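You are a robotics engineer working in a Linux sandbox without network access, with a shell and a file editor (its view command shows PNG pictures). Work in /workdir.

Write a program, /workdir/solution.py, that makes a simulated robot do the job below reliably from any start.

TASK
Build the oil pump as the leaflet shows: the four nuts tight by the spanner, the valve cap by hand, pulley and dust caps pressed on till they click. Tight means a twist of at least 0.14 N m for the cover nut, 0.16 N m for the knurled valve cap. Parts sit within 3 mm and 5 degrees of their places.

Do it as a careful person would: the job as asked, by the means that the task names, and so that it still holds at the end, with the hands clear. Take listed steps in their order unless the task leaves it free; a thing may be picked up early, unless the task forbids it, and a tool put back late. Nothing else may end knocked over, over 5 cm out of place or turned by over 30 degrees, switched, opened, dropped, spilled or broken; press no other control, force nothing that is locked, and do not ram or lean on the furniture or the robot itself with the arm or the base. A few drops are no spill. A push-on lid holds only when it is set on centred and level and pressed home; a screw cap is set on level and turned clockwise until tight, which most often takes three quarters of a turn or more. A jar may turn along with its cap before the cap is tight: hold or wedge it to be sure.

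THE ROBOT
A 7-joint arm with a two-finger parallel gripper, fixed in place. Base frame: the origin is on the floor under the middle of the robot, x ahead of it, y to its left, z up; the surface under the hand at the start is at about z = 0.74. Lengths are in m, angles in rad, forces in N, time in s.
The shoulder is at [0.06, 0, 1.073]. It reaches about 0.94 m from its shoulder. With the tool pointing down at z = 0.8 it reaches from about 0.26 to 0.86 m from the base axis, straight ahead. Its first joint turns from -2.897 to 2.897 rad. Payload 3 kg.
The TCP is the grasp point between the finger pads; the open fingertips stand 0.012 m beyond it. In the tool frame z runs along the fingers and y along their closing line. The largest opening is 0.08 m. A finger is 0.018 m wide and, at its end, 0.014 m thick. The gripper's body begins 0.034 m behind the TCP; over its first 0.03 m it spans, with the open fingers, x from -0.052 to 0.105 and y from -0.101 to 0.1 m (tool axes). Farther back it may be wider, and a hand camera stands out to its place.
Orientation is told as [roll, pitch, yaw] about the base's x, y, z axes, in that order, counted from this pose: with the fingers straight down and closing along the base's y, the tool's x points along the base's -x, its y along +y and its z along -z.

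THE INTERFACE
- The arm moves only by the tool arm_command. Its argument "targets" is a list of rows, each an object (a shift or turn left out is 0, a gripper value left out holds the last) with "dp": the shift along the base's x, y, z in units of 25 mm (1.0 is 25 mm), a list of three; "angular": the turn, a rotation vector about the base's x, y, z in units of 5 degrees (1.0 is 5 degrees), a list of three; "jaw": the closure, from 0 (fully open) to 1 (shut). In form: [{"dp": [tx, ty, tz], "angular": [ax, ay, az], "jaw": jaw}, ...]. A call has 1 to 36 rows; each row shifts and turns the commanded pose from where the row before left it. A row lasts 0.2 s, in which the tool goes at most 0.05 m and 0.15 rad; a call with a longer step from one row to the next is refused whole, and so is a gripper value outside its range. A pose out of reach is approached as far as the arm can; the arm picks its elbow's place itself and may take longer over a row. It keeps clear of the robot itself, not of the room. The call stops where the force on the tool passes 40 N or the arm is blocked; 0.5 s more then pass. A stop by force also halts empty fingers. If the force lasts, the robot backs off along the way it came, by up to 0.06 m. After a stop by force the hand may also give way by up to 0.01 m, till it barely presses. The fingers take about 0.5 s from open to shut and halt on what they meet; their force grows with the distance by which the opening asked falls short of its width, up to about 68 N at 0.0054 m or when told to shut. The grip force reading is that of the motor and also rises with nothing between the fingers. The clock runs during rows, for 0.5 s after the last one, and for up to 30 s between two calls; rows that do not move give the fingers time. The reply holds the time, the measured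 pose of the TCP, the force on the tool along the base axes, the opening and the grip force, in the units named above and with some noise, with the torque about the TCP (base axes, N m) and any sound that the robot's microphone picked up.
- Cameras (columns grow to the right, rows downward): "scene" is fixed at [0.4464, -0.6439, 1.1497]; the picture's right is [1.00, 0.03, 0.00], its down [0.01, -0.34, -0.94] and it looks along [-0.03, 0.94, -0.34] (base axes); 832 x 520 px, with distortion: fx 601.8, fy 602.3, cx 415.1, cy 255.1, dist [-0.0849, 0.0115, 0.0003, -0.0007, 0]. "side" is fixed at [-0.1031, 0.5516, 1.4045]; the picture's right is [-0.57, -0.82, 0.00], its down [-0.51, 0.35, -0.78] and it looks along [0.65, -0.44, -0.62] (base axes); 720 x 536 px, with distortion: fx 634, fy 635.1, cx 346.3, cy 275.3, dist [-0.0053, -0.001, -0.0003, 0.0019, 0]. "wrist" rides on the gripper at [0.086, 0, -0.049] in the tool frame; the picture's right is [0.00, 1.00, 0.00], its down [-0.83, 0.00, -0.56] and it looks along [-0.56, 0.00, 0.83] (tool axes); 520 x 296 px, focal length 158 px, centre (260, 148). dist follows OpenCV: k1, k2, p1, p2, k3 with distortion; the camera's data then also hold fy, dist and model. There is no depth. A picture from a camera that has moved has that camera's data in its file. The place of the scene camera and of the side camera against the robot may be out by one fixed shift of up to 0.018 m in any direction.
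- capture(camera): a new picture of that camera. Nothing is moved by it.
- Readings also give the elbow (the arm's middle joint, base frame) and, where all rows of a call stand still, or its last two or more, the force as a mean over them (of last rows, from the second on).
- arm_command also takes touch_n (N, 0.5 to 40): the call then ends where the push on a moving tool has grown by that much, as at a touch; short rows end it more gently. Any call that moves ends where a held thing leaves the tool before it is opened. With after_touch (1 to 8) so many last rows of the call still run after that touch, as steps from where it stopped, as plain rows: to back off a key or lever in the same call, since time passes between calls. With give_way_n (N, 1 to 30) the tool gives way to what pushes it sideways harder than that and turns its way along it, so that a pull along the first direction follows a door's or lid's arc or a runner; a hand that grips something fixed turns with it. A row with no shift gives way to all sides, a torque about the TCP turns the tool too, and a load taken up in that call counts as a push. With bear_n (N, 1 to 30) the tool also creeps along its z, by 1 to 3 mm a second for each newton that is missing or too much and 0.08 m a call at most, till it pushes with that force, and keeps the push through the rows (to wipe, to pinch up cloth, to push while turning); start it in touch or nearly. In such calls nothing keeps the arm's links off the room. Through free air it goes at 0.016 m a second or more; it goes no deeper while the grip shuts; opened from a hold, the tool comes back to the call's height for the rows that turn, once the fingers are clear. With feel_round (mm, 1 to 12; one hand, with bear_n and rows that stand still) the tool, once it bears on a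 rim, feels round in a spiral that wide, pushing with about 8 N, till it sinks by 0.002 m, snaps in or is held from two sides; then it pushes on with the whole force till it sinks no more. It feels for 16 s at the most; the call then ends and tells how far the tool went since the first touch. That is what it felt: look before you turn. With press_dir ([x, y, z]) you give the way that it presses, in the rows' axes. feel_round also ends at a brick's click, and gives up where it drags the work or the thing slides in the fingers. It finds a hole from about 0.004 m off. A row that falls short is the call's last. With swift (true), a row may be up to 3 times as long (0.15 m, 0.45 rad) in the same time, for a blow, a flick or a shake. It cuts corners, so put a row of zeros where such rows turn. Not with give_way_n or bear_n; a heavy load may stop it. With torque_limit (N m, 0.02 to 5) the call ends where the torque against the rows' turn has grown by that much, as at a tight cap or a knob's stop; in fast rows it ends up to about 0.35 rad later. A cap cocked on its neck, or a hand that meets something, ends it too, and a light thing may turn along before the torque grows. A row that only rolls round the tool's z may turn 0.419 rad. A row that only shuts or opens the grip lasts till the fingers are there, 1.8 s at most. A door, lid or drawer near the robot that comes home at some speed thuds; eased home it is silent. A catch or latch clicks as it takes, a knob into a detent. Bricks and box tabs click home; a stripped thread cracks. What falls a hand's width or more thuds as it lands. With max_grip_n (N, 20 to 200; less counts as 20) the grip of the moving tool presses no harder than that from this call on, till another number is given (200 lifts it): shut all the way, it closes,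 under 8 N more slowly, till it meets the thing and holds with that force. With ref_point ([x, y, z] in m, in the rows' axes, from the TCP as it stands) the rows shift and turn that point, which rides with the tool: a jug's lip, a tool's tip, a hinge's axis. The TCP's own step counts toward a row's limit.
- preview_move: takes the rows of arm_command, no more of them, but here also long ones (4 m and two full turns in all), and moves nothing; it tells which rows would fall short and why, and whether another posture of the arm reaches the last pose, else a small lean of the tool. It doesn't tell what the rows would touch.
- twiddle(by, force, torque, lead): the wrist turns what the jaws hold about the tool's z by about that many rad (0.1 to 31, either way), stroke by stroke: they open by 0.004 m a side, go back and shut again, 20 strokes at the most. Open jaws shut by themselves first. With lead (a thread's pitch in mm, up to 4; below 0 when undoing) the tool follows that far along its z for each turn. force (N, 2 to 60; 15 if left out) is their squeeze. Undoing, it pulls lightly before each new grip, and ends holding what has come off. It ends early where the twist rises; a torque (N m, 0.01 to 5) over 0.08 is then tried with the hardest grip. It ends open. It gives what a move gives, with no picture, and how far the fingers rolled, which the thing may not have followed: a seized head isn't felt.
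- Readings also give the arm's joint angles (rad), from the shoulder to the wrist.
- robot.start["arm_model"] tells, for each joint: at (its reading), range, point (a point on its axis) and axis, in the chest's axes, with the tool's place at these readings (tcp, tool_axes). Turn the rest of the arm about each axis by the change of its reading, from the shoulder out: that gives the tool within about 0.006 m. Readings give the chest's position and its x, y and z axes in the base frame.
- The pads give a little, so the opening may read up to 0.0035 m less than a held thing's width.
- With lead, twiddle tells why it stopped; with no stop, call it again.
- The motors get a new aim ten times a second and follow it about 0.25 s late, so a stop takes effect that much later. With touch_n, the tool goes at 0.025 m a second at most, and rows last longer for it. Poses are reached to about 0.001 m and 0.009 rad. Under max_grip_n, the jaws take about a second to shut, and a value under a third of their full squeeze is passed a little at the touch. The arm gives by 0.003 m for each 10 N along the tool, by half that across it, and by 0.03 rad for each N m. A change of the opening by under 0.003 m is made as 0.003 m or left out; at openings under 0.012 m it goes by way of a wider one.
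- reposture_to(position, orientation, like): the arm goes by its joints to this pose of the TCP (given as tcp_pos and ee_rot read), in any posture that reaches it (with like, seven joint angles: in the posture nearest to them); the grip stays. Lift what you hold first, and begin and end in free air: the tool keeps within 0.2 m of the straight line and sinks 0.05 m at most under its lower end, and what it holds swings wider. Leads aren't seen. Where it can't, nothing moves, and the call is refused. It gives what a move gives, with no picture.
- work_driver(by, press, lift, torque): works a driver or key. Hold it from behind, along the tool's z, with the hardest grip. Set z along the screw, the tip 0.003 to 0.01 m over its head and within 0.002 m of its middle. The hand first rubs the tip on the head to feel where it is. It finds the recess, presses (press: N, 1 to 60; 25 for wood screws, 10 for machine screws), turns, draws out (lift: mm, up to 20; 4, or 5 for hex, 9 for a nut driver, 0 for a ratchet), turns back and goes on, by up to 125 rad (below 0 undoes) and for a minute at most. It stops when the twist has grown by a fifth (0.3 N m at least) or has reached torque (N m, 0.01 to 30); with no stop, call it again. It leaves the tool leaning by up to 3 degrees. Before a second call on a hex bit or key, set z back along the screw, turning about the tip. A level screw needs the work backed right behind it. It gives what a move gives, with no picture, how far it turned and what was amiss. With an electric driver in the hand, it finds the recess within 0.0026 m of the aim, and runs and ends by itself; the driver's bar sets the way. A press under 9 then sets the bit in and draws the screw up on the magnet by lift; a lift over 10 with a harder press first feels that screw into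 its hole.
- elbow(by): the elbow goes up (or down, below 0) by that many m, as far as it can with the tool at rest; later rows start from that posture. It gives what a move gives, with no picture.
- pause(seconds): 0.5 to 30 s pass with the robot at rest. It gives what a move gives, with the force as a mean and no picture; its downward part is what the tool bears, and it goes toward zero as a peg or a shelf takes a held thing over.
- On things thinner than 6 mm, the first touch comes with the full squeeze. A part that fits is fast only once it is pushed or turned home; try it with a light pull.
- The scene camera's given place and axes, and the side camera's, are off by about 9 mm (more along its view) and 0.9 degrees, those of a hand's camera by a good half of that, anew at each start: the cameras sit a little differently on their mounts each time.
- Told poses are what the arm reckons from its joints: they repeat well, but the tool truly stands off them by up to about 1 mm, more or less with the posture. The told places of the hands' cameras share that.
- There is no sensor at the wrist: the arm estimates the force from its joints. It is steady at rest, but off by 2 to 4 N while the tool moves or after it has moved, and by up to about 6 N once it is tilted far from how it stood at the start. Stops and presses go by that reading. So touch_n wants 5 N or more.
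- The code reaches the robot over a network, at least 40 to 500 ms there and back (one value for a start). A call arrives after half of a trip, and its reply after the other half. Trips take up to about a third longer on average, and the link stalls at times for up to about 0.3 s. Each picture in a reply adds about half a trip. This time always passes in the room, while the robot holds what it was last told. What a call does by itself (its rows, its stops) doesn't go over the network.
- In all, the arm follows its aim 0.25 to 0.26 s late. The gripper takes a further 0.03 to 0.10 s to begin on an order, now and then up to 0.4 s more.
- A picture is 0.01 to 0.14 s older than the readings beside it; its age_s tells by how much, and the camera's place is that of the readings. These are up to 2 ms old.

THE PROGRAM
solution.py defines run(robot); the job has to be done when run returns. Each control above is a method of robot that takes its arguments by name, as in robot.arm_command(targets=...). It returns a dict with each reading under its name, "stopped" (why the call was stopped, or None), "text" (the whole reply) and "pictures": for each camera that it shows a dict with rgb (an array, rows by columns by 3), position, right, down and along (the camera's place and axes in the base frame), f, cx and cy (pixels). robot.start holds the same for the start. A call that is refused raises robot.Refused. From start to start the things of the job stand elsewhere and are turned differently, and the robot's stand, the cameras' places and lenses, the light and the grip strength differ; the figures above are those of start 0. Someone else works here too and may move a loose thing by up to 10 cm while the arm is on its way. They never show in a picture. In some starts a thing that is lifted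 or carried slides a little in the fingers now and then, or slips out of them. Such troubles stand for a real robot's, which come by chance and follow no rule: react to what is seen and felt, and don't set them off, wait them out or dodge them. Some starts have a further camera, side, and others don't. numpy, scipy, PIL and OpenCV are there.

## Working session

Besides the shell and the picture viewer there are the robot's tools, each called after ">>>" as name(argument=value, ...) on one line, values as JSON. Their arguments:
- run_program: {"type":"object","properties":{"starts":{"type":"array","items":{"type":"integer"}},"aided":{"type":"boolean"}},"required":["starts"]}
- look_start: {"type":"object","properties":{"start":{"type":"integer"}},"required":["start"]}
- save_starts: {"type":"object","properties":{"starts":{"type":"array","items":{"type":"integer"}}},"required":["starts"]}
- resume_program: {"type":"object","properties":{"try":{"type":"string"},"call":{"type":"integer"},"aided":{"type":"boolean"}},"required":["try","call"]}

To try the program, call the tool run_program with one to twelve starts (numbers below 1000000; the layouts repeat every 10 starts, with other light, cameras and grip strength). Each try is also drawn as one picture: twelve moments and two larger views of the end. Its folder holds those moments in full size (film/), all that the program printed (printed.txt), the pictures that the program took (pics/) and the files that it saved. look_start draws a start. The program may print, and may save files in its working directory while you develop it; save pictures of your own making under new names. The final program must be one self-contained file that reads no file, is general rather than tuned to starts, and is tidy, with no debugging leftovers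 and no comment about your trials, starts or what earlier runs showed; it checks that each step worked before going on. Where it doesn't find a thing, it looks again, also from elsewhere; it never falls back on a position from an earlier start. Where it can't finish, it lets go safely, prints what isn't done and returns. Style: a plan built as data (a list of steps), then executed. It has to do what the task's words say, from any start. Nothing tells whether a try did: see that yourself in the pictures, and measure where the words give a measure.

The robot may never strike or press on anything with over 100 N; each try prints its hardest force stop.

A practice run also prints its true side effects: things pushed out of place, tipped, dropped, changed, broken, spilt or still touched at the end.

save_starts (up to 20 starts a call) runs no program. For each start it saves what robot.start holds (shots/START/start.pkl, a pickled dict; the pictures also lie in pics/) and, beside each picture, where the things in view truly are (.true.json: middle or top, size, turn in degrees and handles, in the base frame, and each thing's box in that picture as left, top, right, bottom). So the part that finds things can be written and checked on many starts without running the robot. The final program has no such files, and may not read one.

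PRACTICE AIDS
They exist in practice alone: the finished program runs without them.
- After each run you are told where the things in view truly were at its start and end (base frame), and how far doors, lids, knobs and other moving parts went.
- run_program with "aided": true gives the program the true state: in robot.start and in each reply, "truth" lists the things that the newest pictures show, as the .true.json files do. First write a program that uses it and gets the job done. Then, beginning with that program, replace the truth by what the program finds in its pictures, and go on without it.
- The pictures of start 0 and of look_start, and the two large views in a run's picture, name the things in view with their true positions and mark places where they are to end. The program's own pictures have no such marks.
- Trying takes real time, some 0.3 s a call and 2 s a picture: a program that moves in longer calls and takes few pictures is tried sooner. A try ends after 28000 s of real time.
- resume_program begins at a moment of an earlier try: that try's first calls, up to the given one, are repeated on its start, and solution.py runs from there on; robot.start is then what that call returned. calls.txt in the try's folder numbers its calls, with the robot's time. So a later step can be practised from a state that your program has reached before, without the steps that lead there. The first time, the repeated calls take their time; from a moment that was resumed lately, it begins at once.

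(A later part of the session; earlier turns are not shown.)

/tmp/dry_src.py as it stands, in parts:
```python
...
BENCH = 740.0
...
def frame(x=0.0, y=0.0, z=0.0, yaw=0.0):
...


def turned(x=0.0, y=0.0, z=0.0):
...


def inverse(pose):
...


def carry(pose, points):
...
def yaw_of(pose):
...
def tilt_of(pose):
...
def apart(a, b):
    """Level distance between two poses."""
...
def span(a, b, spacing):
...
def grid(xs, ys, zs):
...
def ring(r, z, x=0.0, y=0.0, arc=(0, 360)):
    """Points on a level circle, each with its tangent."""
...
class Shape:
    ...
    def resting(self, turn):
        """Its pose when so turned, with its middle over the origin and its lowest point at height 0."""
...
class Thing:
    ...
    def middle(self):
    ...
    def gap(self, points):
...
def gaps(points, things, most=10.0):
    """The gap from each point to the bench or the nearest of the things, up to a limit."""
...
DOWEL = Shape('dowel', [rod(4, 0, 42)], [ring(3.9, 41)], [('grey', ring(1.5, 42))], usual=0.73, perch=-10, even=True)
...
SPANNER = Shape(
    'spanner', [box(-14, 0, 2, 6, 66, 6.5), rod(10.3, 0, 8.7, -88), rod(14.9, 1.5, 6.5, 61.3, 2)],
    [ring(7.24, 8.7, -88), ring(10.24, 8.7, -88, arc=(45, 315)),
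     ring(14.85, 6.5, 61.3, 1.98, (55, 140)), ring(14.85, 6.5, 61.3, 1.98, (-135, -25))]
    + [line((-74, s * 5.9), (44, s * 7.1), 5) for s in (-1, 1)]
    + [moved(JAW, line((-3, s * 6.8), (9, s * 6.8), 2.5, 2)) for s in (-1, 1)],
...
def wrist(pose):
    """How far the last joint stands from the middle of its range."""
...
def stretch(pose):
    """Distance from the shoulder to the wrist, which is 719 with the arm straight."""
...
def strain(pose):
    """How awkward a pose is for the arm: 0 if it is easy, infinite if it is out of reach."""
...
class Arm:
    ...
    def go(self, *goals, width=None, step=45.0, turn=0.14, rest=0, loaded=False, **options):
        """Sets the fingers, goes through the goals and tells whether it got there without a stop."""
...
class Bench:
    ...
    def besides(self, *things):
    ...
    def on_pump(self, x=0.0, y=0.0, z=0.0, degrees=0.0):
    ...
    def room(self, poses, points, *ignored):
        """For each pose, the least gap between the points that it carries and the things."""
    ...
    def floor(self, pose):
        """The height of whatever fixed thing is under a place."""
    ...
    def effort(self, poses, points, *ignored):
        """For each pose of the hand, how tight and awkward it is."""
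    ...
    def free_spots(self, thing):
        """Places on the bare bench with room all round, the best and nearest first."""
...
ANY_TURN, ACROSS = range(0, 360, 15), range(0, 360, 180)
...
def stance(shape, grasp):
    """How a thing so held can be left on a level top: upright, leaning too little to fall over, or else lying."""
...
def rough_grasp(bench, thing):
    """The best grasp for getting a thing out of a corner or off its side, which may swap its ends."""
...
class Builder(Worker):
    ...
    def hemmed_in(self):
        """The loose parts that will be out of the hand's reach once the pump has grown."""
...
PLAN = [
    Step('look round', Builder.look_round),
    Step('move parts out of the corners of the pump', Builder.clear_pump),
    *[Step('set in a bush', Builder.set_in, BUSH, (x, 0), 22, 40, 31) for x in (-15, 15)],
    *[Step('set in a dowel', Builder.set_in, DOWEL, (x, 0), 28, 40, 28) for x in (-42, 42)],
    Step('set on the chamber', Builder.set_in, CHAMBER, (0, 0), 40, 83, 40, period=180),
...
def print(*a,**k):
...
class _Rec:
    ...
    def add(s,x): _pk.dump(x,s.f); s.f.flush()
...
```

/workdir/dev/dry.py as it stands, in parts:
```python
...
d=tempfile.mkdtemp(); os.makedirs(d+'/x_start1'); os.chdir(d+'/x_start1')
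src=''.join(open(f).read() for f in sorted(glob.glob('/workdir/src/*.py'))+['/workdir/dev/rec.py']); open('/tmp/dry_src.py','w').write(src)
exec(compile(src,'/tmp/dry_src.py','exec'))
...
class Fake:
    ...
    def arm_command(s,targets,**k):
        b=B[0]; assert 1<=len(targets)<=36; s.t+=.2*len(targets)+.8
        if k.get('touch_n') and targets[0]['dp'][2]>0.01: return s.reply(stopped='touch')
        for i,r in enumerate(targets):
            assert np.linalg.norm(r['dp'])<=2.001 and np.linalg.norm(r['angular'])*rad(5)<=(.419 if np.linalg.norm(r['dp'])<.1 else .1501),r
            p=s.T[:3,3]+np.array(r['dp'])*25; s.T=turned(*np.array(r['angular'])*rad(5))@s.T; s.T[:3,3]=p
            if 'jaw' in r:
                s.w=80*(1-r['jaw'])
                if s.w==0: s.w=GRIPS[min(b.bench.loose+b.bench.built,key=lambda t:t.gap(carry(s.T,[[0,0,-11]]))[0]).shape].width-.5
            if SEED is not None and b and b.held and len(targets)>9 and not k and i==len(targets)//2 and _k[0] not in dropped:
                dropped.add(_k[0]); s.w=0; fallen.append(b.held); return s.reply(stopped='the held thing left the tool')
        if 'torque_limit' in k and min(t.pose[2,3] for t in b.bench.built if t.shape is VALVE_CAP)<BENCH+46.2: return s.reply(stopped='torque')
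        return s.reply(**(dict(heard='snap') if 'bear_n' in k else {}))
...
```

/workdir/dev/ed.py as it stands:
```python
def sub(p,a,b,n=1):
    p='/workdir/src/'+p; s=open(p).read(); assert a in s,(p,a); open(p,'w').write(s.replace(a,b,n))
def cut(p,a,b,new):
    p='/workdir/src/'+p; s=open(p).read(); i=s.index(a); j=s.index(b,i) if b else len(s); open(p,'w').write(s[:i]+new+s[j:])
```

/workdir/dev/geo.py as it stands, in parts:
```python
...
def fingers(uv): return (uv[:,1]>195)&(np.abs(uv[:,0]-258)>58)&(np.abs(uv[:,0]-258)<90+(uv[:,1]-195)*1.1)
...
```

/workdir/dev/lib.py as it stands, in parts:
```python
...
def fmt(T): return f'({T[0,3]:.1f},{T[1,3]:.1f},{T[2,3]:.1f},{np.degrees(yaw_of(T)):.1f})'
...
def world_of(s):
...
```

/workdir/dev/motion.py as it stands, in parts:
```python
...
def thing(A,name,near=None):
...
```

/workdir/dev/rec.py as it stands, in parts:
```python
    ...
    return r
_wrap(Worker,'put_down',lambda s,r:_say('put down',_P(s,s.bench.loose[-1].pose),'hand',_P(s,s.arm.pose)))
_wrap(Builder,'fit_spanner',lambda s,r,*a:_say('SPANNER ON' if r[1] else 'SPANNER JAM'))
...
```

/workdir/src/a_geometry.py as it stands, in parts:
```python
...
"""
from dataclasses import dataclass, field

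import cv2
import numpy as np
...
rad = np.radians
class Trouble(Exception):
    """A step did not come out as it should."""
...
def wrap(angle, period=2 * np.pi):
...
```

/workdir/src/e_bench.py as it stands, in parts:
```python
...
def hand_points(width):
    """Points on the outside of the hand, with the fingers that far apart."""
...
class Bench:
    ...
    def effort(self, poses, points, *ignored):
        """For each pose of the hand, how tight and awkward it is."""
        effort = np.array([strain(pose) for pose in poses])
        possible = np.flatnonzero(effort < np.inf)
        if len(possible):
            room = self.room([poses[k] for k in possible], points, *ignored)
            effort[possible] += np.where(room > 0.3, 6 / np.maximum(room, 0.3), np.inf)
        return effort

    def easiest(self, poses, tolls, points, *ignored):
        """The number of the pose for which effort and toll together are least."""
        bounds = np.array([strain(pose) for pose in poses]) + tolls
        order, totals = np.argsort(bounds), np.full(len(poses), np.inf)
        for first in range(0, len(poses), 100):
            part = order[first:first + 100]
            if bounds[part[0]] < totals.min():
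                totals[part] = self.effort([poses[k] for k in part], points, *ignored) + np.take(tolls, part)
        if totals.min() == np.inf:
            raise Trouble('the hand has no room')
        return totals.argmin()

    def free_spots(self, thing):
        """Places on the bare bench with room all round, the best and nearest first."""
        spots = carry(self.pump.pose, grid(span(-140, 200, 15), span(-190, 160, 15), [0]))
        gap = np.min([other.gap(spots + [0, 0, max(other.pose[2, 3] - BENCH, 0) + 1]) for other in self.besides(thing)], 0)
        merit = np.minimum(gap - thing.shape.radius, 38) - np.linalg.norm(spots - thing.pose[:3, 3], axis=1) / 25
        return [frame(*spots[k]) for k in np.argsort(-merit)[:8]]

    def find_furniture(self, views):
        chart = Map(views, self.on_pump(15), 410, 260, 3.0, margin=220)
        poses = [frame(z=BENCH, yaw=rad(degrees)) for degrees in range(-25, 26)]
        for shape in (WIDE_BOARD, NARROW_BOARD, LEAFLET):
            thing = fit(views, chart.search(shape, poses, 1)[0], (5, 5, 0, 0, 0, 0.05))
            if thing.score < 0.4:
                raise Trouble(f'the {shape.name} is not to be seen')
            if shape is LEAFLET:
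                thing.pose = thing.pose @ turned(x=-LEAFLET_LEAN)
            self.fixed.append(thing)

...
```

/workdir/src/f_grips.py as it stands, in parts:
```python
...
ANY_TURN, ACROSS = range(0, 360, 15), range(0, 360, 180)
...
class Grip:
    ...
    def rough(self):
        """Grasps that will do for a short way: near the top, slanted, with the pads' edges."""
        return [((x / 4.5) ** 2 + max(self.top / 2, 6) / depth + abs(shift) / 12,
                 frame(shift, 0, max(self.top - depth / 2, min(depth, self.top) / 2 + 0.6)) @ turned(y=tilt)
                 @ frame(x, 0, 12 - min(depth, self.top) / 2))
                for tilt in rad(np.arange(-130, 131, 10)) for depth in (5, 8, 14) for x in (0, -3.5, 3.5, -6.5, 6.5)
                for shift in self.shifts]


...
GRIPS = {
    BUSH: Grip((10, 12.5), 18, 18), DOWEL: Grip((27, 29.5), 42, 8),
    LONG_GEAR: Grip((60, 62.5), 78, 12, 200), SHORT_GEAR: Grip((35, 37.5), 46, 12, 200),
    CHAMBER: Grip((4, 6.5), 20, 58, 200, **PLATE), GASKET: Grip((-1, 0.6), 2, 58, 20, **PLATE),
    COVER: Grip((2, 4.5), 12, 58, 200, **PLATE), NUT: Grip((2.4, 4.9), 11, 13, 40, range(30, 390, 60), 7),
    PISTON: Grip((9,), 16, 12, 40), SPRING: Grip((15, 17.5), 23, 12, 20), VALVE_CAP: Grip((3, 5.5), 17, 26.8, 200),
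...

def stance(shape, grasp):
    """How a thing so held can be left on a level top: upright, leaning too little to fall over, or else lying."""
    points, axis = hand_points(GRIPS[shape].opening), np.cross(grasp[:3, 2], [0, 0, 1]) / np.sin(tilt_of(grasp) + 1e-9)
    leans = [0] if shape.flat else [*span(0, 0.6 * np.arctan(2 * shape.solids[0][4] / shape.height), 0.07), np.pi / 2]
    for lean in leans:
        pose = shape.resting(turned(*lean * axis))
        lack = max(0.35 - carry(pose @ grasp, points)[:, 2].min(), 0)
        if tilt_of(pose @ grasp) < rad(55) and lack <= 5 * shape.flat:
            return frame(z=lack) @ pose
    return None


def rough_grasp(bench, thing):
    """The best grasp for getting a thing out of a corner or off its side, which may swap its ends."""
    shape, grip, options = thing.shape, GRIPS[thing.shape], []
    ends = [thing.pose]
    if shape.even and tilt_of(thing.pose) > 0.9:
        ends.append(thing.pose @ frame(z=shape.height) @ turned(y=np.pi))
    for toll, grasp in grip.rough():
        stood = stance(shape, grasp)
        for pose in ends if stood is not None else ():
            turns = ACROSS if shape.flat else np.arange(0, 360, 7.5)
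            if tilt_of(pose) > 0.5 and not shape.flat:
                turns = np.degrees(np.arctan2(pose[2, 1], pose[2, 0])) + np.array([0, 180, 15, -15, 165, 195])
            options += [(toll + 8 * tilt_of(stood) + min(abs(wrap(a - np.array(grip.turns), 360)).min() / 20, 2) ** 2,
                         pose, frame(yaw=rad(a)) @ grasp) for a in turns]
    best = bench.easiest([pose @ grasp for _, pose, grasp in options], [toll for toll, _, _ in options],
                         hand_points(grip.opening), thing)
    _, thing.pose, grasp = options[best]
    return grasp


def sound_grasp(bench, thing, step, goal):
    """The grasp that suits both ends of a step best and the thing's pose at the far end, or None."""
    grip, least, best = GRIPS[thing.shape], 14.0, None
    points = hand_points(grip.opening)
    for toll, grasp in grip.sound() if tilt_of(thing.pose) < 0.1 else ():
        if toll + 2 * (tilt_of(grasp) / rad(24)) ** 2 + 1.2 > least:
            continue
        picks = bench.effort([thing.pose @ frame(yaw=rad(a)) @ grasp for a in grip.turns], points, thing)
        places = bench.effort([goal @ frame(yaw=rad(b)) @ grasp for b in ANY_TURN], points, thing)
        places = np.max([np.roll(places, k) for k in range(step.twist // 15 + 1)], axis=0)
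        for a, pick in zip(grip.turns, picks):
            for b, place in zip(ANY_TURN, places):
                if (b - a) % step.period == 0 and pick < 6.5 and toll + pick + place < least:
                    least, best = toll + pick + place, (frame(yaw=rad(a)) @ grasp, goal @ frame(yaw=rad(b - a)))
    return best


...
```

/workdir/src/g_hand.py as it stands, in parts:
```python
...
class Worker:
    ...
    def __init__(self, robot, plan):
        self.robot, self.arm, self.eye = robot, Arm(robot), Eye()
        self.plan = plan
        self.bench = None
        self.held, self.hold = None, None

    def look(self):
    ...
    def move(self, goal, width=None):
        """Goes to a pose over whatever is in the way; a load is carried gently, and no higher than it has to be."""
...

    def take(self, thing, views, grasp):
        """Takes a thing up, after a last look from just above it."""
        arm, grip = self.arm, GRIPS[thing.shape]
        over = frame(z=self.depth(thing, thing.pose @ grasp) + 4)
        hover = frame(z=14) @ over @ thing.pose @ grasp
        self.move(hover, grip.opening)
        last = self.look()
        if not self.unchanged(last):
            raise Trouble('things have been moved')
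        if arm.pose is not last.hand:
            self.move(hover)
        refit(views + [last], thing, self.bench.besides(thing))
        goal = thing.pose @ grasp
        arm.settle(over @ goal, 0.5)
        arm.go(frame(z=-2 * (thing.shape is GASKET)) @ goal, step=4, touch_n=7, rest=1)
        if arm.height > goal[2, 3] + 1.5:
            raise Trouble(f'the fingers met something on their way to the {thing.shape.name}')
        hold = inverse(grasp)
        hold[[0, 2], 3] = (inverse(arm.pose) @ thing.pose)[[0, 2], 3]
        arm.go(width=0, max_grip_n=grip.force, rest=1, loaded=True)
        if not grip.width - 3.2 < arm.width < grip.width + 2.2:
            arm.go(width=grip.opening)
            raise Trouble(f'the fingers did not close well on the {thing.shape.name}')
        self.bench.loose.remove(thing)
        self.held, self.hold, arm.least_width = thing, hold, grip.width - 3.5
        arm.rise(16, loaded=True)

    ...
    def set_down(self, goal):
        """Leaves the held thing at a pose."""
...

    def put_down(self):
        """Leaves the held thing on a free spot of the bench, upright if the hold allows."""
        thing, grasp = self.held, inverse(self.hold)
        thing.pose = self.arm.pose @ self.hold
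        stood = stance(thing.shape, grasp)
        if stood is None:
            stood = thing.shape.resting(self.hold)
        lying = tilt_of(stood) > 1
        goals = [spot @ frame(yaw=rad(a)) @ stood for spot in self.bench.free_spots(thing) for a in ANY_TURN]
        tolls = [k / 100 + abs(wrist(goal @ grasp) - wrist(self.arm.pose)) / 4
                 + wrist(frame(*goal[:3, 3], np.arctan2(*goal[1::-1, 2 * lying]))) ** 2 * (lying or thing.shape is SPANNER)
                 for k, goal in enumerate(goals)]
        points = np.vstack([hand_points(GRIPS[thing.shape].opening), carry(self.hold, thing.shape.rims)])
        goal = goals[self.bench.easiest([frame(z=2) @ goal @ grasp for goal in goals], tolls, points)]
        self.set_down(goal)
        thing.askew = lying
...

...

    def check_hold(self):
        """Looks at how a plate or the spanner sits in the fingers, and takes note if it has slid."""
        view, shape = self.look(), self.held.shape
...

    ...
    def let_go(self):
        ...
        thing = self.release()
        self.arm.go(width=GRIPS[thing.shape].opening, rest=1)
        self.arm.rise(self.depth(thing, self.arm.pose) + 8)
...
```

```bash
cd /workdir && sed -i 's/key=lambda t:t.gap(carry(s.T,\[\[0,0,-11\]\]))\[0\])/key=lambda t:max(t.gap(carry(s.T,[[0,0,-11]]))[0],0)-t.top\/1e3)/' dev/dry.py && python3 dev/dry.py 10; cat > dev/t25.py <<'E'
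from lib import *
rng=np.random.default_rng(int(sys.argv[1])); res=[]
for s in range(10,20):
    b=world_of(s); B=b.bench; I=inverse(B.pump.pose)
    for t in b.hemmed_in(): t.pose=B.free_spots(t)[0]
    for st in PLAN:
        if not st.seat: continue
        T=[t for t in B.loose if t.shape is st.shape]
        if not T: continue
        t=min(T,key=lambda t:apart(t.pose,B.pump.pose)); B.loose.remove(t); sh=t.shape; a=t.pose[:2,3]; c=B.on_pump(*st.place)[:2,3]
        if not sh.flat and rng.random()<.5:
            u=Thing(sh,None); f=rng.random(); lying=rng.random()<(1 if sh.height>1.8*sh.radius else .4)
            for k in range(300):
                p=a+(c-a)*f+rng.normal(0,8+k/5,2); u.pose=frame(*p,B.floor(frame(*p)))@sh.resting(frame(yaw=rng.uniform(0,6.28))@turned(y=np.pi/2*lying))
                if gaps(np.vstack([carry(u.pose,sh.rims),carry(u.pose,sh.flank[:,:3])])+[0,0,.3],B.besides()).min()>0: break
            t0=time.time()
            try:
                g=rough_grasp(B,u); r='up' if tilt_of(stance(sh,g))<1 else 'lie'
            except Trouble: r='NO'; print(s,sh.name,lying,(carry(I,u.middle)).round(),np.degrees(np.arctan2(*(I@u.pose)[1::-1,2])).round(),[ (o.shape.name,round(o.gap(u.middle[None])[0])) for o in B.besides() if o.gap(u.middle[None])[0]<30])
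            res.append((lying,r,time.time()-t0))
        t.pose=B.on_pump(*st.place,st.seat); B.built.append(t)
import collections; print(collections.Counter(r[:2] for r in res),max(r[2] for r in res))
E
python3 dev/t25.py 0 & python3 dev/t25.py 1 > /tmp/o1; wait; cat /tmp/o1
```

```text
the pump is built
world 10 time 1267 calls 835 cpu 4
10 nut True [61.  6. 39.] 172.0 [('pump', 7), ('dowel', 16), ('chamber', 7), ('short gear', 30)]
11 long gear True [ 18. -48.  55.] 164.0 [('chamber', 19)]
12 long gear True [ 2. 45. 27.] -9.0 [('pump', 16)]
12 nut True [ 96. -44.  17.] 43.0 [('pump', 9)]
12 seal False [ -0. -47.  27.] 0.0 [('pump', 12)]
13 spring True [279. 185.   6.] -62.0 [('narrow board', 24), ('leaflet', 29)]
14 short gear True [-3. 49. 27.] -155.0 [('pump', 20)]
14 nut False [ 71. -24.  16.] 0.0 [('pump', 12)]
14 nut True [48. 46. 17.] 156.0 [('pump', 17), ('seal', 21)]
14 piston True [45. 43. 16.] -164.0 [('pump', 14), ('seal', 22)]
14 dust cap False [65. 19. 17.] 0.0 [('pump', 9), ('piston', 19)]
14 dust cap True [ 73. -25.  19.] -27.0 [('pump', 13), ('piston', 21)]
16 long gear True [-21. -59.  46.] 158.0 [('pump', 24), ('chamber', 30)]
16 nut False [ 67. -20.  16.] 0.0 [('pump', 10)]
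17 piston True [68. 94.  6.] -34.0 []
18 short gear True [-3. 50. 27.] -158.0 [('pump', 21)]
19 dowel True [100. -31.  14.] -62.0 [('pump', 12)]
19 nut True [123. -17.   7.] -70.0 [('pump', 9)]
19 piston True [52. 41. 16.] 20.0 [('pump', 13)]
19 spring True [95. 63.  6.] 12.0 [('pump', 11)]
19 dust cap True [ 68. -27.  19.] 50.0 [('pump', 15), ('piston', 24)]
Counter({(False, 'up'): 29, (True, 'up'): 25, (True, 'NO'): 17, (True, 'lie'): 7, (False, 'NO'): 4}) 9.665354013442993
10 spring True [129.   7.   6.] -72.0 [('pump', 15)]
11 dowel True [ 64. -45.  14.] -37.0 [('pump', 12), ('seal', 5)]
11 nut True [ 60. -33.  17.] -4.0 [('pump', 10), ('seal', 7)]
11 nut False [ 52. -45.  16.] 0.0 [('pump', 14), ('seal', 16)]
11 seal False [ 65. -26.  15.] 0.0 [('pump', 11), ('piston', 25)]
13 bush True [-82.  69.   9.] 28.0 [('pump', 17)]
14 nut True [ 81. -37.  17.] -114.0 [('pump', 21)]
14 nut False [ 8. 36. 16.] 0.0 [('pump', 7), ('bush', 28)]
15 bush True [-109.   40.    9.] -39.0 [('pump', 23), ('wide board', 13)]
15 piston True [ 66. -20.  16.] -47.0 [('pump', 10)]
16 piston True [99. 24. 16.] 146.0 [('pump', 9)]
17 dowel True [115. -78.   4.] -118.0 [('pump', 8), ('short gear', 22)]
17 long gear True [-17. -48.  55.] 161.0 [('chamber', 19)]
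17 nut True [ -3. -37.  29.] 172.0 [('pump', 8)]
17 dust cap True [102.  93.   9.] -16.0 []
18 long gear True [-21. -87.  17.] 139.0 [('pump', 21)]
19 nut True [ 84. -55.  17.] 36.0 [('pump', 11)]
Counter({(True, 'up'): 36, (False, 'up'): 26, (True, 'NO'): 14, (True, 'lie'): 13, (False, 'NO'): 3}) 10.012002944946289
```

```bash
cd /workdir && cat > /tmp/e5.py <<'E'
import sys; sys.path.insert(0,'/workdir/dev')
from ed import *
sub('f_grips.py',"np.arange(-130, 131, 10)","np.arange(-80, 81, 10)")
cut('f_grips.py','def stance(','def sound_grasp','''def stance(shape, grasp):
    """How a thing so held can be stood on a level top: upright, or leaning too little to fall over."""
    points, axis = hand_points(GRIPS[shape].opening), np.cross(grasp[:3, 2], [0, 0, 1]) / np.sin(tilt_of(grasp) + 1e-9)
    for lean in [0] if shape.flat else span(0, 0.6 * np.arctan(2 * shape.solids[0][4] / shape.height), 0.07):
        pose = shape.resting(turned(*lean * axis))
        lack = max(0.35 - carry(pose @ grasp, points)[:, 2].min(), 0)
        if tilt_of(pose @ grasp) < rad(55) and lack <= 5 * shape.flat:
            return frame(z=lack) @ pose
    return None


def rough_grasp(bench, thing):
    """The best grasp by which a thing in a corner or on its side can be stood up, which may swap its ends."""
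    shape, grip, options = thing.shape, GRIPS[thing.shape], []
    ends = [thing.pose]
    if shape.even and tilt_of(thing.pose) > 0.9:
        ends.append(thing.pose @ frame(z=shape.height) @ turned(y=np.pi))
    for toll, grasp in grip.rough():
        stood = stance(shape, grasp)
        for pose in ends if stood is not None else ():
            turns = ACROSS if shape.flat else np.arange(0, 360, 7.5)
            if tilt_of(pose) > 0.5 and not shape.flat:
                turns = np.degrees(np.arctan2(pose[2, 1], pose[2, 0])) + np.array([0, 180, 15, -15, 165, 195])
            options += [(toll + 8 * tilt_of(stood) + min(abs(wrap(a - np.array(grip.turns), 360)).min() / 20, 2) ** 2,
                         pose, frame(yaw=rad(a)) @ grasp) for a in turns]
    total, best = bench.easiest([pose @ grasp for _, pose, grasp in options], [toll for toll, _, _ in options],
                                hand_points(grip.opening), thing)
    if total > 24:
        return None
    _, thing.pose, grasp = options[best]
    return grasp


def any_grasp(bench, thing):
    """The best grasp, with its opening, that just gets hold of a thing, however it turns between the fingers."""
    shape, options = thing.shape, {}
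    skin = carry(thing.pose, np.vstack([ring(r, z, x, y)[:, :3] for x, y, z0, z1, _, r, _ in shape.solids
                                        for z in span(z0, z1, 3)]))
    pads = [(x, depth) for x in (0, -3.5, 3.5, -6.5, 6.5) for depth in (2.5, 5)]
    for z, yaw, tilt, (x, depth) in product({2.5, shape.height - 2.5, min(shape.height / 2, 23)},
                                            rad(np.arange(0, 360, 10)), rad(np.arange(-50, 51, 10)), pads):
        hand = frame(*carry(thing.pose, [0, 0, z]), yaw) @ turned(y=tilt) @ frame(x, 0, 12 - depth)
        points = carry(inverse(hand), skin)
        across = points[(abs(points[:, 0]) < 10) & (points[:, 2] > -13), 1]
        slant = np.arcsin(min(abs(hand[:3, 1] @ thing.pose[:3, 2]), 1))
        toll = (x / 4.5) ** 2 + 3 / depth + 4 * np.sin(2 * slant) ** 2 + abs(z - shape.height / 2) / 5
        if np.ptp(across) < 70:
            options.setdefault(2 * np.ceil(np.ptp(across) / 2) + 4, []).append((hand @ frame(0, (across.min() + across.max()) / 2), toll))
    choices = [(*bench.easiest(*zip(*group), hand_points(opening), thing), opening) for opening, group in options.items()]
    total, best, opening = min(choices)
    if total == np.inf:
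        raise Trouble(f'there is no room to take the {shape.name}')
    return inverse(thing.pose) @ options[opening][best][0], opening


''')
sub('a_geometry.py',"from dataclasses import dataclass, field\n","from dataclasses import dataclass, field\nfrom itertools import product\n")
sub('e_bench.py','''        if totals.min() == np.inf:
            raise Trouble('the hand has no room')
        return totals.argmin()''','''        return totals.min(), totals.argmin()''')
sub('e_bench.py','"""The number of the pose for which effort and toll together are least."""','"""The least sum of effort and toll among the poses, and the number of that pose."""')
E
python3 /tmp/e5.py; python3 - <<'E'
s=open('/workdir/dev/t25.py').read()
s=s.replace("g=rough_grasp(B,u); r='up' if tilt_of(stance(sh,g))<1 else 'lie'","r='up' if rough_grasp(B,u) is not None else any_grasp(B,u) and 'move'")
open('/workdir/dev/t25.py','w').write(s)
E
python3 dev/t25.py 0 & python3 dev/t25.py 1 > /tmp/o1; wait; cat /tmp/o1
```

```text
10 nut True [61.  6. 39.] 172.0 [('pump', 7), ('dowel', 16), ('chamber', 7), ('short gear', 30)]
12 seal False [ -0. -47.  27.] 0.0 [('pump', 12)]
14 nut False [ 71. -24.  16.] 0.0 [('pump', 12)]
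14 dust cap False [65. 19. 17.] 0.0 [('pump', 9), ('piston', 19)]
16 nut False [ 67. -20.  16.] 0.0 [('pump', 10)]
Counter({(False, 'up'): 29, (True, 'up'): 25, (True, 'move'): 23, (False, 'NO'): 4, (True, 'NO'): 1}) 16.65954852104187
11 dowel True [ 64. -45.  14.] -37.0 [('pump', 12), ('seal', 5)]
11 nut True [ 60. -33.  17.] -4.0 [('pump', 10), ('seal', 7)]
11 nut False [ 52. -45.  16.] 0.0 [('pump', 14), ('seal', 16)]
11 seal False [ 65. -26.  15.] 0.0 [('pump', 11), ('piston', 25)]
14 nut False [ 8. 36. 16.] 0.0 [('pump', 7), ('bush', 28)]
15 piston True [ 66. -20.  16.] -47.0 [('pump', 10)]
17 nut True [ -3. -37.  29.] 172.0 [('pump', 8)]
Counter({(True, 'up'): 36, (False, 'up'): 26, (True, 'move'): 23, (True, 'NO'): 4, (False, 'NO'): 3}) 17.138968229293823
```

```bash
cd /workdir && cat > /tmp/e6.py <<'E'
import sys; sys.path.insert(0,'/workdir/dev')
from ed import *
sub('g_hand.py',"        self.held, self.hold = None, None\n","        self.held, self.hold = None, None   # the thing in the hand and its pose in the hand's frame\n        self.opening = 0.0                  # how wide the fingers were before they took it\n")
sub('g_hand.py','''    def take(self, thing, views, grasp):
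        """Takes a thing up, after a last look from just above it."""
        arm, grip = self.arm, GRIPS[thing.shape]
''','''    def take(self, thing, views, grasp, opening=None):
        """Takes a thing up, after a last look from just above it. With an opening given, any hold will do."""
        arm, grip = self.arm, GRIPS[thing.shape]
        self.opening = opening or grip.opening
        least, most = (5, opening) if opening else (grip.width - 3.2, grip.width + 2.2)
''')
sub('g_hand.py',"self.move(hover, grip.opening)","self.move(hover, self.opening)")
sub('g_hand.py','''        if not grip.width - 3.2 < arm.width < grip.width + 2.2:
            arm.go(width=grip.opening)''','''        if not least < arm.width < most:
            arm.go(width=self.opening)''')
sub('g_hand.py',"thing, hold, grip.width - 3.5","thing, hold, least - 0.3")
sub('g_hand.py',"self.arm.go(width=GRIPS[thing.shape].opening, rest=1)","self.arm.go(width=self.opening, rest=1)")
cut('g_hand.py','    def put_down(','    def check_hold','''    def put_down(self, stood=None):
        """Leaves the held thing on a free spot of the bench: upright, or as given but turned to be taken again."""
        thing, grasp = self.held, inverse(self.hold)
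        thing.pose = self.arm.pose @ self.hold
        stood = stance(thing.shape, grasp) if stood is None else stood
        stood = thing.shape.resting(self.hold) if stood is None else stood
        lying = tilt_of(stood) > 1
        goals = [spot @ frame(yaw=rad(a)) @ stood for spot in self.bench.free_spots(thing) for a in ANY_TURN]
        tolls = [k / 100 + abs(wrist(goal @ grasp) - wrist(self.arm.pose)) / 4 for k, goal in enumerate(goals)]
        if lying or thing.shape is SPANNER:
            again = [frame(*goal[:2, 3], BENCH + 5, np.arctan2(*goal[1::-1, 2 if lying else 0]))
                     @ turned(y=rad(50) * lying) @ frame(z=12) for goal in goals]
            tolls += np.minimum(self.bench.effort(again, hand_points(self.opening)), 20)
        points = np.vstack([hand_points(self.opening), carry(self.hold, thing.shape.rims)])
        total, best = self.bench.easiest([frame(z=2) @ goal @ grasp for goal in goals], tolls, points)
        if total == np.inf:
            raise Trouble(f'there is no room to put the {thing.shape.name} down')
        self.set_down(goals[best])
        thing.askew = lying
        thing.pose = goals[best] if lying else frame(*thing.pose[:2, 3], BENCH, yaw_of(thing.pose))

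    def set_free(self, thing, views):
        """Moves a thing that is hemmed in or lies askew to where it can be taken properly."""
        grasp = rough_grasp(self.bench, thing)
        if grasp is not None:
            self.take(thing, views, grasp)
            return self.put_down()
        self.take(thing, views, *any_grasp(self.bench, thing))
        lies = thing.shape.resting(frame(*-thing.pose[:3, 3]) @ thing.pose)
        lack = 0.35 - carry(lies @ inverse(self.hold), hand_points(self.opening))[:, 2].min()
        return self.put_down(frame(z=max(lack, 0.7)) @ lies)

''')
E
python3 /tmp/e6.py; (python3 dev/dry.py 16 1 | grep -v slipped & python3 dev/dry.py 13 2 | grep -v slipped; wait)
```

```text
set in a bush: there is no room to take the bush
set in a bush: there is no room to take the bush
set in a bush: there is no room to take the bush
not done: set in a bush
world 16 time 225 calls 181 cpu 21
[179 t230] dbg put_down TypeError('<lambda>() takes 2 positional arguments but 3 were given')
[197 t253] dbg put_down TypeError('<lambda>() takes 2 positional arguments but 3 were given')
[215 t277] dbg put_down TypeError('<lambda>() takes 2 positional arguments but 3 were given')
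[233 t300] dbg put_down TypeError('<lambda>() takes 2 positional arguments but 3 were given')
[252 t325] dbg put_down TypeError('<lambda>() takes 2 positional arguments but 3 were given')
set in a dowel: there is no good hold on the dowel
set in a dowel: there is no good hold on the dowel
set in a dowel: there is no good hold on the dowel
not done: set in a dowel
world 13 time 493 calls 380 cpu 24
```

```bash
cd /workdir && sed -i "s/_wrap(Worker,'put_down',lambda s,r:/_wrap(Worker,'put_down',lambda s,r,*a:/" dev/rec.py; python3 dev/dry.py 13 2 >/dev/null; grep -v 'hold seen' /tmp/dry_dbg.txt | sed -n '/== 4/,$p' | cut -c1-170 | head -24;  python3 dev/dry.py 16 1 >/dev/null; tail -8 /tmp/dry_dbg.txt | cut -c1-200
```

```text
[132 t171] == 4 set in a dowel (-42, 0) cpu 2 real 1
[134 t174] visit dowel 1 (199.5,-121.3,4.0|0.0) 1.00 
[134 t174] grasp (199.5,-121.3,43.0|135.0) -> (-42.0,0.0,67.0|90.0)
[141 t183] took (199.5,-121.3,4.0|0.0) 1.00  hand (199.5,-121.3,59.0|135.0) hold (0.0,0.0,-39.0|-135.0) w7.5
[142 t188]    stop: the held thing left the tool   z95.0 [0, 0, 0] w0.0
[142 t188] PRINT set in a dowel: the part has slipped out of the fingers
[161 t202] searched (52.9,-47.6,56.0|-27.3) missing [] last ('dowel', '(84.5,-33.7,13.9|-145.4|0.0,90.0)', 1.0) cpu 2
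[167 t208] visit dowel 3 (84.5,-33.7,13.9|-145.4|0.0,90.0) 1.00 
[167 t208] grasp None
[174 t220] took (84.5,-33.7,13.9|-145.4|0.0,90.0) 1.00  hand (79.1,-35.6,41.3|-99.9|0.0,40.0) hold (5.2,5.0,-10.6|-22.1|32.5,54.3) w7.5
[179 t230] put down (83.4,-138.0,4.6|94.6|-0.0,90.0) hand (84.4,-132.3,31.7|140.1|-0.0,40.0)
[185 t237] visit dowel 3 (83.4,-138.0,4.6|94.6|-0.0,90.0) 1.00 
[185 t237] grasp None
[192 t247] took (83.4,-138.0,4.6|94.6|-0.0,90.0) 1.00  hand (81.7,-117.1,30.1|-179.9) hold (-1.6,20.9,-9.5|-85.5|0.0,90.0) w7.5
[197 t253] put down (88.8,-151.5,4.6|109.6|-0.0,90.0) hand (81.7,-131.7,28.7|-164.9)
[203 t260] visit dowel 3 (88.8,-151.5,4.6|109.6|-0.0,90.0) 1.00 
[203 t260] grasp None
[210 t271] took (88.8,-151.5,4.6|109.6|-0.0,90.0) 1.00  hand (81.7,-131.7,30.1|-159.9) hold (0.2,21.0,-9.5|-90.5|-0.0,90.0) w7.5
[215 t277] put down (88.8,-151.5,4.6|109.6|-0.0,90.0) hand (81.7,-131.7,28.7|-159.9)
[221 t284] visit dowel 3 (88.8,-151.5,4.6|109.6|-0.0,90.0) 1.00 
[221 t284] grasp None
[228 t294] took (88.8,-151.5,4.6|109.6|-0.0,90.0) 1.00  hand (81.7,-131.7,30.1|-159.9) hold (0.2,21.0,-9.5|-90.5|-0.0,90.0) w7.5
[233 t300] put down (88.8,-151.5,4.6|109.6|-0.0,90.0) hand (81.7,-131.7,28.7|-159.9)
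[233 t300] PRINT set in a dowel: there is no good hold on the dowel
[173 t217] visit bush 3 (13.3,-33.7,30.9|-121.4|-0.0,90.0) 1.00 
[173 t217] grasp None
[173 t217] PRINT set in a bush: there is no room to take the bush
[180 t223] visit bush 3 (13.3,-33.7,30.9|-121.4|-0.0,90.0) 1.00 
[180 t223] grasp None
[180 t223] PRINT set in a bush: there is no room to take the bush
[180 t223] PRINT not done: set in a bush
[181 t225] end real 15 MB 117
```

```bash
cd /workdir && sed -i 's/BENCH + 5, np.arctan2/BENCH + 9, np.arctan2/' src/g_hand.py; for a in "13 2" "11 3" "18 4" "14 5"; do echo $a; done | xargs -P2 -L1 sh -c 'python3 dev/dry.py $0 $1 | grep -v slipped | uniq'
```

```text
set in a bush: there is no room to take the bush
not done: set in a bush
world 11 time 149 calls 117 cpu 20
set in a dowel: there is no good hold on the dowel
not done: set in a dowel
world 13 time 471 calls 380 cpu 27
set in a dowel: there is no room to take the dowel
not done: set in a dowel
world 14 time 227 calls 182 cpu 27
run down a nut: there is no room to take the nut
not done: run down a nut
world 18 time 944 calls 724 cpu 49
```

```bash
cd /workdir && cat > dev/t26.py <<'E'
from lib import *
b=world_of(13); B=b.bench; print(fmt(B.pump.pose))
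t=[t for t in B.loose if t.shape is DOWEL][0]; t.pose=B.on_pump(84,-33,10)
S=B.free_spots(t); I=inverse(B.pump.pose); print([fmt(I@s) for s in S])
for s in S[::3]:
    P=[frame(*s[:2,3],BENCH+9,rad(a))@turned(y=rad(50))@frame(z=12) for a in range(0,360,30)]
    print(np.array([strain(p) for p in P]).round(1)); print(B.room(P,hand_points(14)).round(1))
    txt=''
    for a in range(0,360,30):
        t.pose=frame(*s[:3,3],rad(a))@DOWEL.resting(turned(y=np.pi/2)); g=rough_grasp(B,t); txt+=' -' if g is None else f' {np.degrees(tilt_of(g)):.0f}'
    print(txt)
print([(round(t,1),round(np.degrees(tilt_of(g))),inverse(g)[0,3].round(),round(np.degrees(tilt_of(stance(DOWEL,g))))) for t,g in GRIPS[DOWEL].rough() if stance(DOWEL,g) is not None and tilt_of(g)>.6 and g[0,2]>0])
E
python3 dev/t26.py; for a in "11 3" "14 5"; do python3 dev/dry.py $a >/dev/null; grep visit /tmp/dry_dbg.txt | tail -1; done
```

```text
(585.4,243.8,740.0,-90.1)
['(81.7,-117.1,0.0,90.1)', '(96.5,-117.1,0.0,90.1)', '(67.0,-117.1,0.0,90.1)', '(111.3,-117.1,0.0,90.1)', '(126.1,-117.1,0.0,90.1)', '(81.7,-131.7,0.0,90.1)', '(96.5,-131.7,0.0,90.1)', '(111.3,-131.7,0.0,90.1)']
[4.4 4.3 4.3 4.3 4.3 4.4 4.6 5.6 inf inf 4.9 4.5]
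[-10.7 -10.7 -10.7 -12.9 -10.5 -10.2 -10.2 -10.9   4.4   6.3  -2.8 -13.9]
 - - - - - - - - - - - -
[4.3 4.3 4.3 4.3 4.3 4.4 4.7 5.8 inf 6.1 4.8 4.4]
[-10.7 -10.7 -10.7 -14.3  -6.    0.5   0.2  -9.4 -19.3 -18.  -19.3  -2.7]
 - - - - - - - - - - - -
[4.4 4.3 4.3 4.3 4.3 4.4 4.7 5.7 inf 6.3 4.9 4.4]
[-10.7 -10.7  -5.2  -8.3 -13.3 -13.9 -11.4  -6.9  -8.3  -3.9  -7.2  -5.6]
 - 40 - - - - - 40 - - - -
[(4.2, 40, np.float64(25.0), 0), (4.8, 40, np.float64(29.0), 0), (4.8, 40, np.float64(22.0), 0), (6.3, 40, np.float64(32.0), 0), (6.3, 40, np.float64(19.0), 0), (2.6, 40, np.float64(24.0), 0), (3.2, 40, np.float64(28.0), 0), (3.2, 40, np.float64(21.0), 0), (4.7, 40, np.float64(31.0), 0), (4.7, 40, np.float64(18.0), 0), (1.5, 40, np.float64(22.0), 0), (2.1, 40, np.float64(26.0), 0), (2.1, 40, np.float64(19.0), 0), (3.6, 40, np.float64(29.0), 0), (3.6, 40, np.float64(16.0), 0), (4.2, 50, np.float64(30.0), 0), (4.8, 50, np.float64(34.0), 0), (4.8, 50, np.float64(27.0), 0), (6.3, 50, np.float64(37.0), 0), (6.3, 50, np.float64(24.0), 0), (2.6, 50, np.float64(29.0), 0), (3.2, 50, np.float64(33.0), 0), (3.2, 50, np.float64(26.0), 0), (4.7, 50, np.float64(36.0), 0), (4.7, 50, np.float64(23.0), 0), (1.5, 50, np.float64(27.0), 0), (2.1, 50, np.float64(30.0), 0), (2.1, 50, np.float64(23.0), 0), (3.6, 50, np.float64(33.0), 0), (3.6, 50, np.float64(20.0), 0), (4.2, 60, np.float64(34.0), 6), (4.8, 60, np.float64(38.0), 6), (4.8, 60, np.float64(31.0), 6), (6.3, 60, np.float64(41.0), 6), (6.3, 60, np.float64(28.0), 6), (2.6, 60, np.float64(33.0), 6), (3.2, 60, np.float64(36.0), 6), (3.2, 60, np.float64(29.0), 6), (4.7, 60, np.float64(39.0), 6), (4.7, 60, np.float64(26.0), 6), (1.5, 60, np.float64(30.0), 6), (2.1, 60, np.float64(34.0), 6), (2.1, 60, np.float64(27.0), 6), (3.6, 60, np.float64(37.0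), 6), (3.6, 60, np.float64(24.0), 6)]
[116 t148] visit bush 3 (-3.5,-40.9,30.9|-69.0|0.0,90.0) 1.00 
[181 t225] visit dowel 3 (1.6,-41.5,25.9|8.1|-0.0,90.0) 1.00 
```

```bash
cd /workdir && cat > /tmp/e7.py <<'E'
import sys; sys.path.insert(0,'/workdir/dev')
from ed import *
cut('e_bench.py','    def free_spots','    def find_furniture','''    def free_spots(self, thing):
        """Places on the bare bench with room all round, each with a toll for being tight or far."""
        spots = carry(self.pump.pose, grid(span(-150, 210, 24), span(-175, 160, 24), [0]))
        gap = np.min([other.gap(spots + [0, 0, max(other.pose[2, 3] - BENCH, 0) + 1]) for other in self.besides(thing)], 0)
        gap -= min(thing.shape.radius, 30)
        tolls = np.maximum(38 - gap, 0) / 5 + np.linalg.norm(spots - thing.pose[:3, 3], axis=1) / 100
        return [(toll, frame(*spot)) for toll, spot in zip(tolls[gap > 12], spots[gap > 12])]

''')
sub('g_hand.py','''        goals = [spot @ frame(yaw=rad(a)) @ stood for spot in self.bench.free_spots(thing) for a in ANY_TURN]
        tolls = [k / 100 + abs(wrist(goal @ grasp) - wrist(self.arm.pose)) / 4 for k, goal in enumerate(goals)]
''','''        tolls, goals = zip(*[(toll, spot @ frame(yaw=rad(a)) @ stood) for toll, spot in self.bench.free_spots(thing) for a in ANY_TURN])
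        tolls = np.add(tolls, [abs(wrist(goal @ grasp) - wrist(self.arm.pose)) / 4 for goal in goals])
''')
sub('e_bench.py','''        if len(possible):
            room = self.room([poses[k] for k in possible], points, *ignored)
            effort[possible] +=''','''        for first in range(0, len(possible), 200):
            part = possible[first:first + 200]
            room = self.room([poses[k] for k in part], points, *ignored)
            effort[part] +=''')
E
python3 /tmp/e7.py; cat > dev/t26.py <<'E'
from lib import *
for s in range(10,20):
    b=world_of(s); B=b.bench
    t=[t for t in B.loose if t.shape is DOWEL][0]; B.loose.remove(t)
    S=B.free_spots(t); txt=f'{s} {len(S)}'
    for name,z,tilt in (('pick50',9,50),('pick40',7,40),('pick30',6,30),('pick-20',5,-20),('put-40',37,-40),('put-30',37,-30),('put50',37,50),('put55',37,54),('put65',37,65),('low54',12,54),('low-22',10,-22)):
        P=[frame(*sp[:2,3],BENCH+z,rad(a))@turned(y=rad(tilt))@frame(z=12) for _,sp in S for a in ANY_TURN]
        ok=np.array([abs(wrist(p))<rad(155) and stretch(p)<700 and np.hypot(*p[:2,3])>270 for p in P])
        r=np.concatenate([B.room(P[k:k+200],hand_points(14)) for k in range(0,len(P),200)]); txt+=f' {name} {((r>3)&ok).sum()}'
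    print(txt)
E
python3 dev/t26.py
```

```text
10 112 pick50 326 pick40 706 pick30 881 pick-20 530 put-40 658 put-30 1336 put50 1203 put55 1126 put65 473 low54 311 low-22 568
11 99 pick50 139 pick40 456 pick30 640 pick-20 314 put-40 377 put-30 1038 put50 897 put55 823 put65 257 low54 116 low-22 337
12 91 pick50 180 pick40 565 pick30 814 pick-20 410 put-40 492 put-30 1098 put50 934 put55 864 put65 304 low54 140 low-22 458
13 92 pick50 240 pick40 517 pick30 660 pick-20 446 put-40 471 put-30 1048 put50 901 put55 822 put65 331 low54 212 low-22 485
14 102 pick50 214 pick40 436 pick30 584 pick-20 258 put-40 342 put-30 971 put50 813 put55 754 put65 305 low54 205 low-22 293
15 98 pick50 185 pick40 466 pick30 661 pick-20 372 put-40 418 put-30 1003 put50 926 put55 864 put65 322 low54 162 low-22 401
16 90 pick50 71 pick40 280 pick30 414 pick-20 246 put-40 257 put-30 816 put50 687 put55 603 put65 138 low54 56 low-22 263
17 89 pick50 180 pick40 396 pick30 615 pick-20 394 put-40 474 put-30 1087 put50 965 put55 878 put65 278 low54 158 low-22 419
18 97 pick50 295 pick40 561 pick30 712 pick-20 401 put-40 493 put-30 1040 put50 954 put55 872 put65 410 low54 284 low-22 437
19 90 pick50 241 pick40 393 pick30 502 pick-20 331 put-40 398 put-30 930 put50 823 put55 767 put65 369 low54 239 low-22 357
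```

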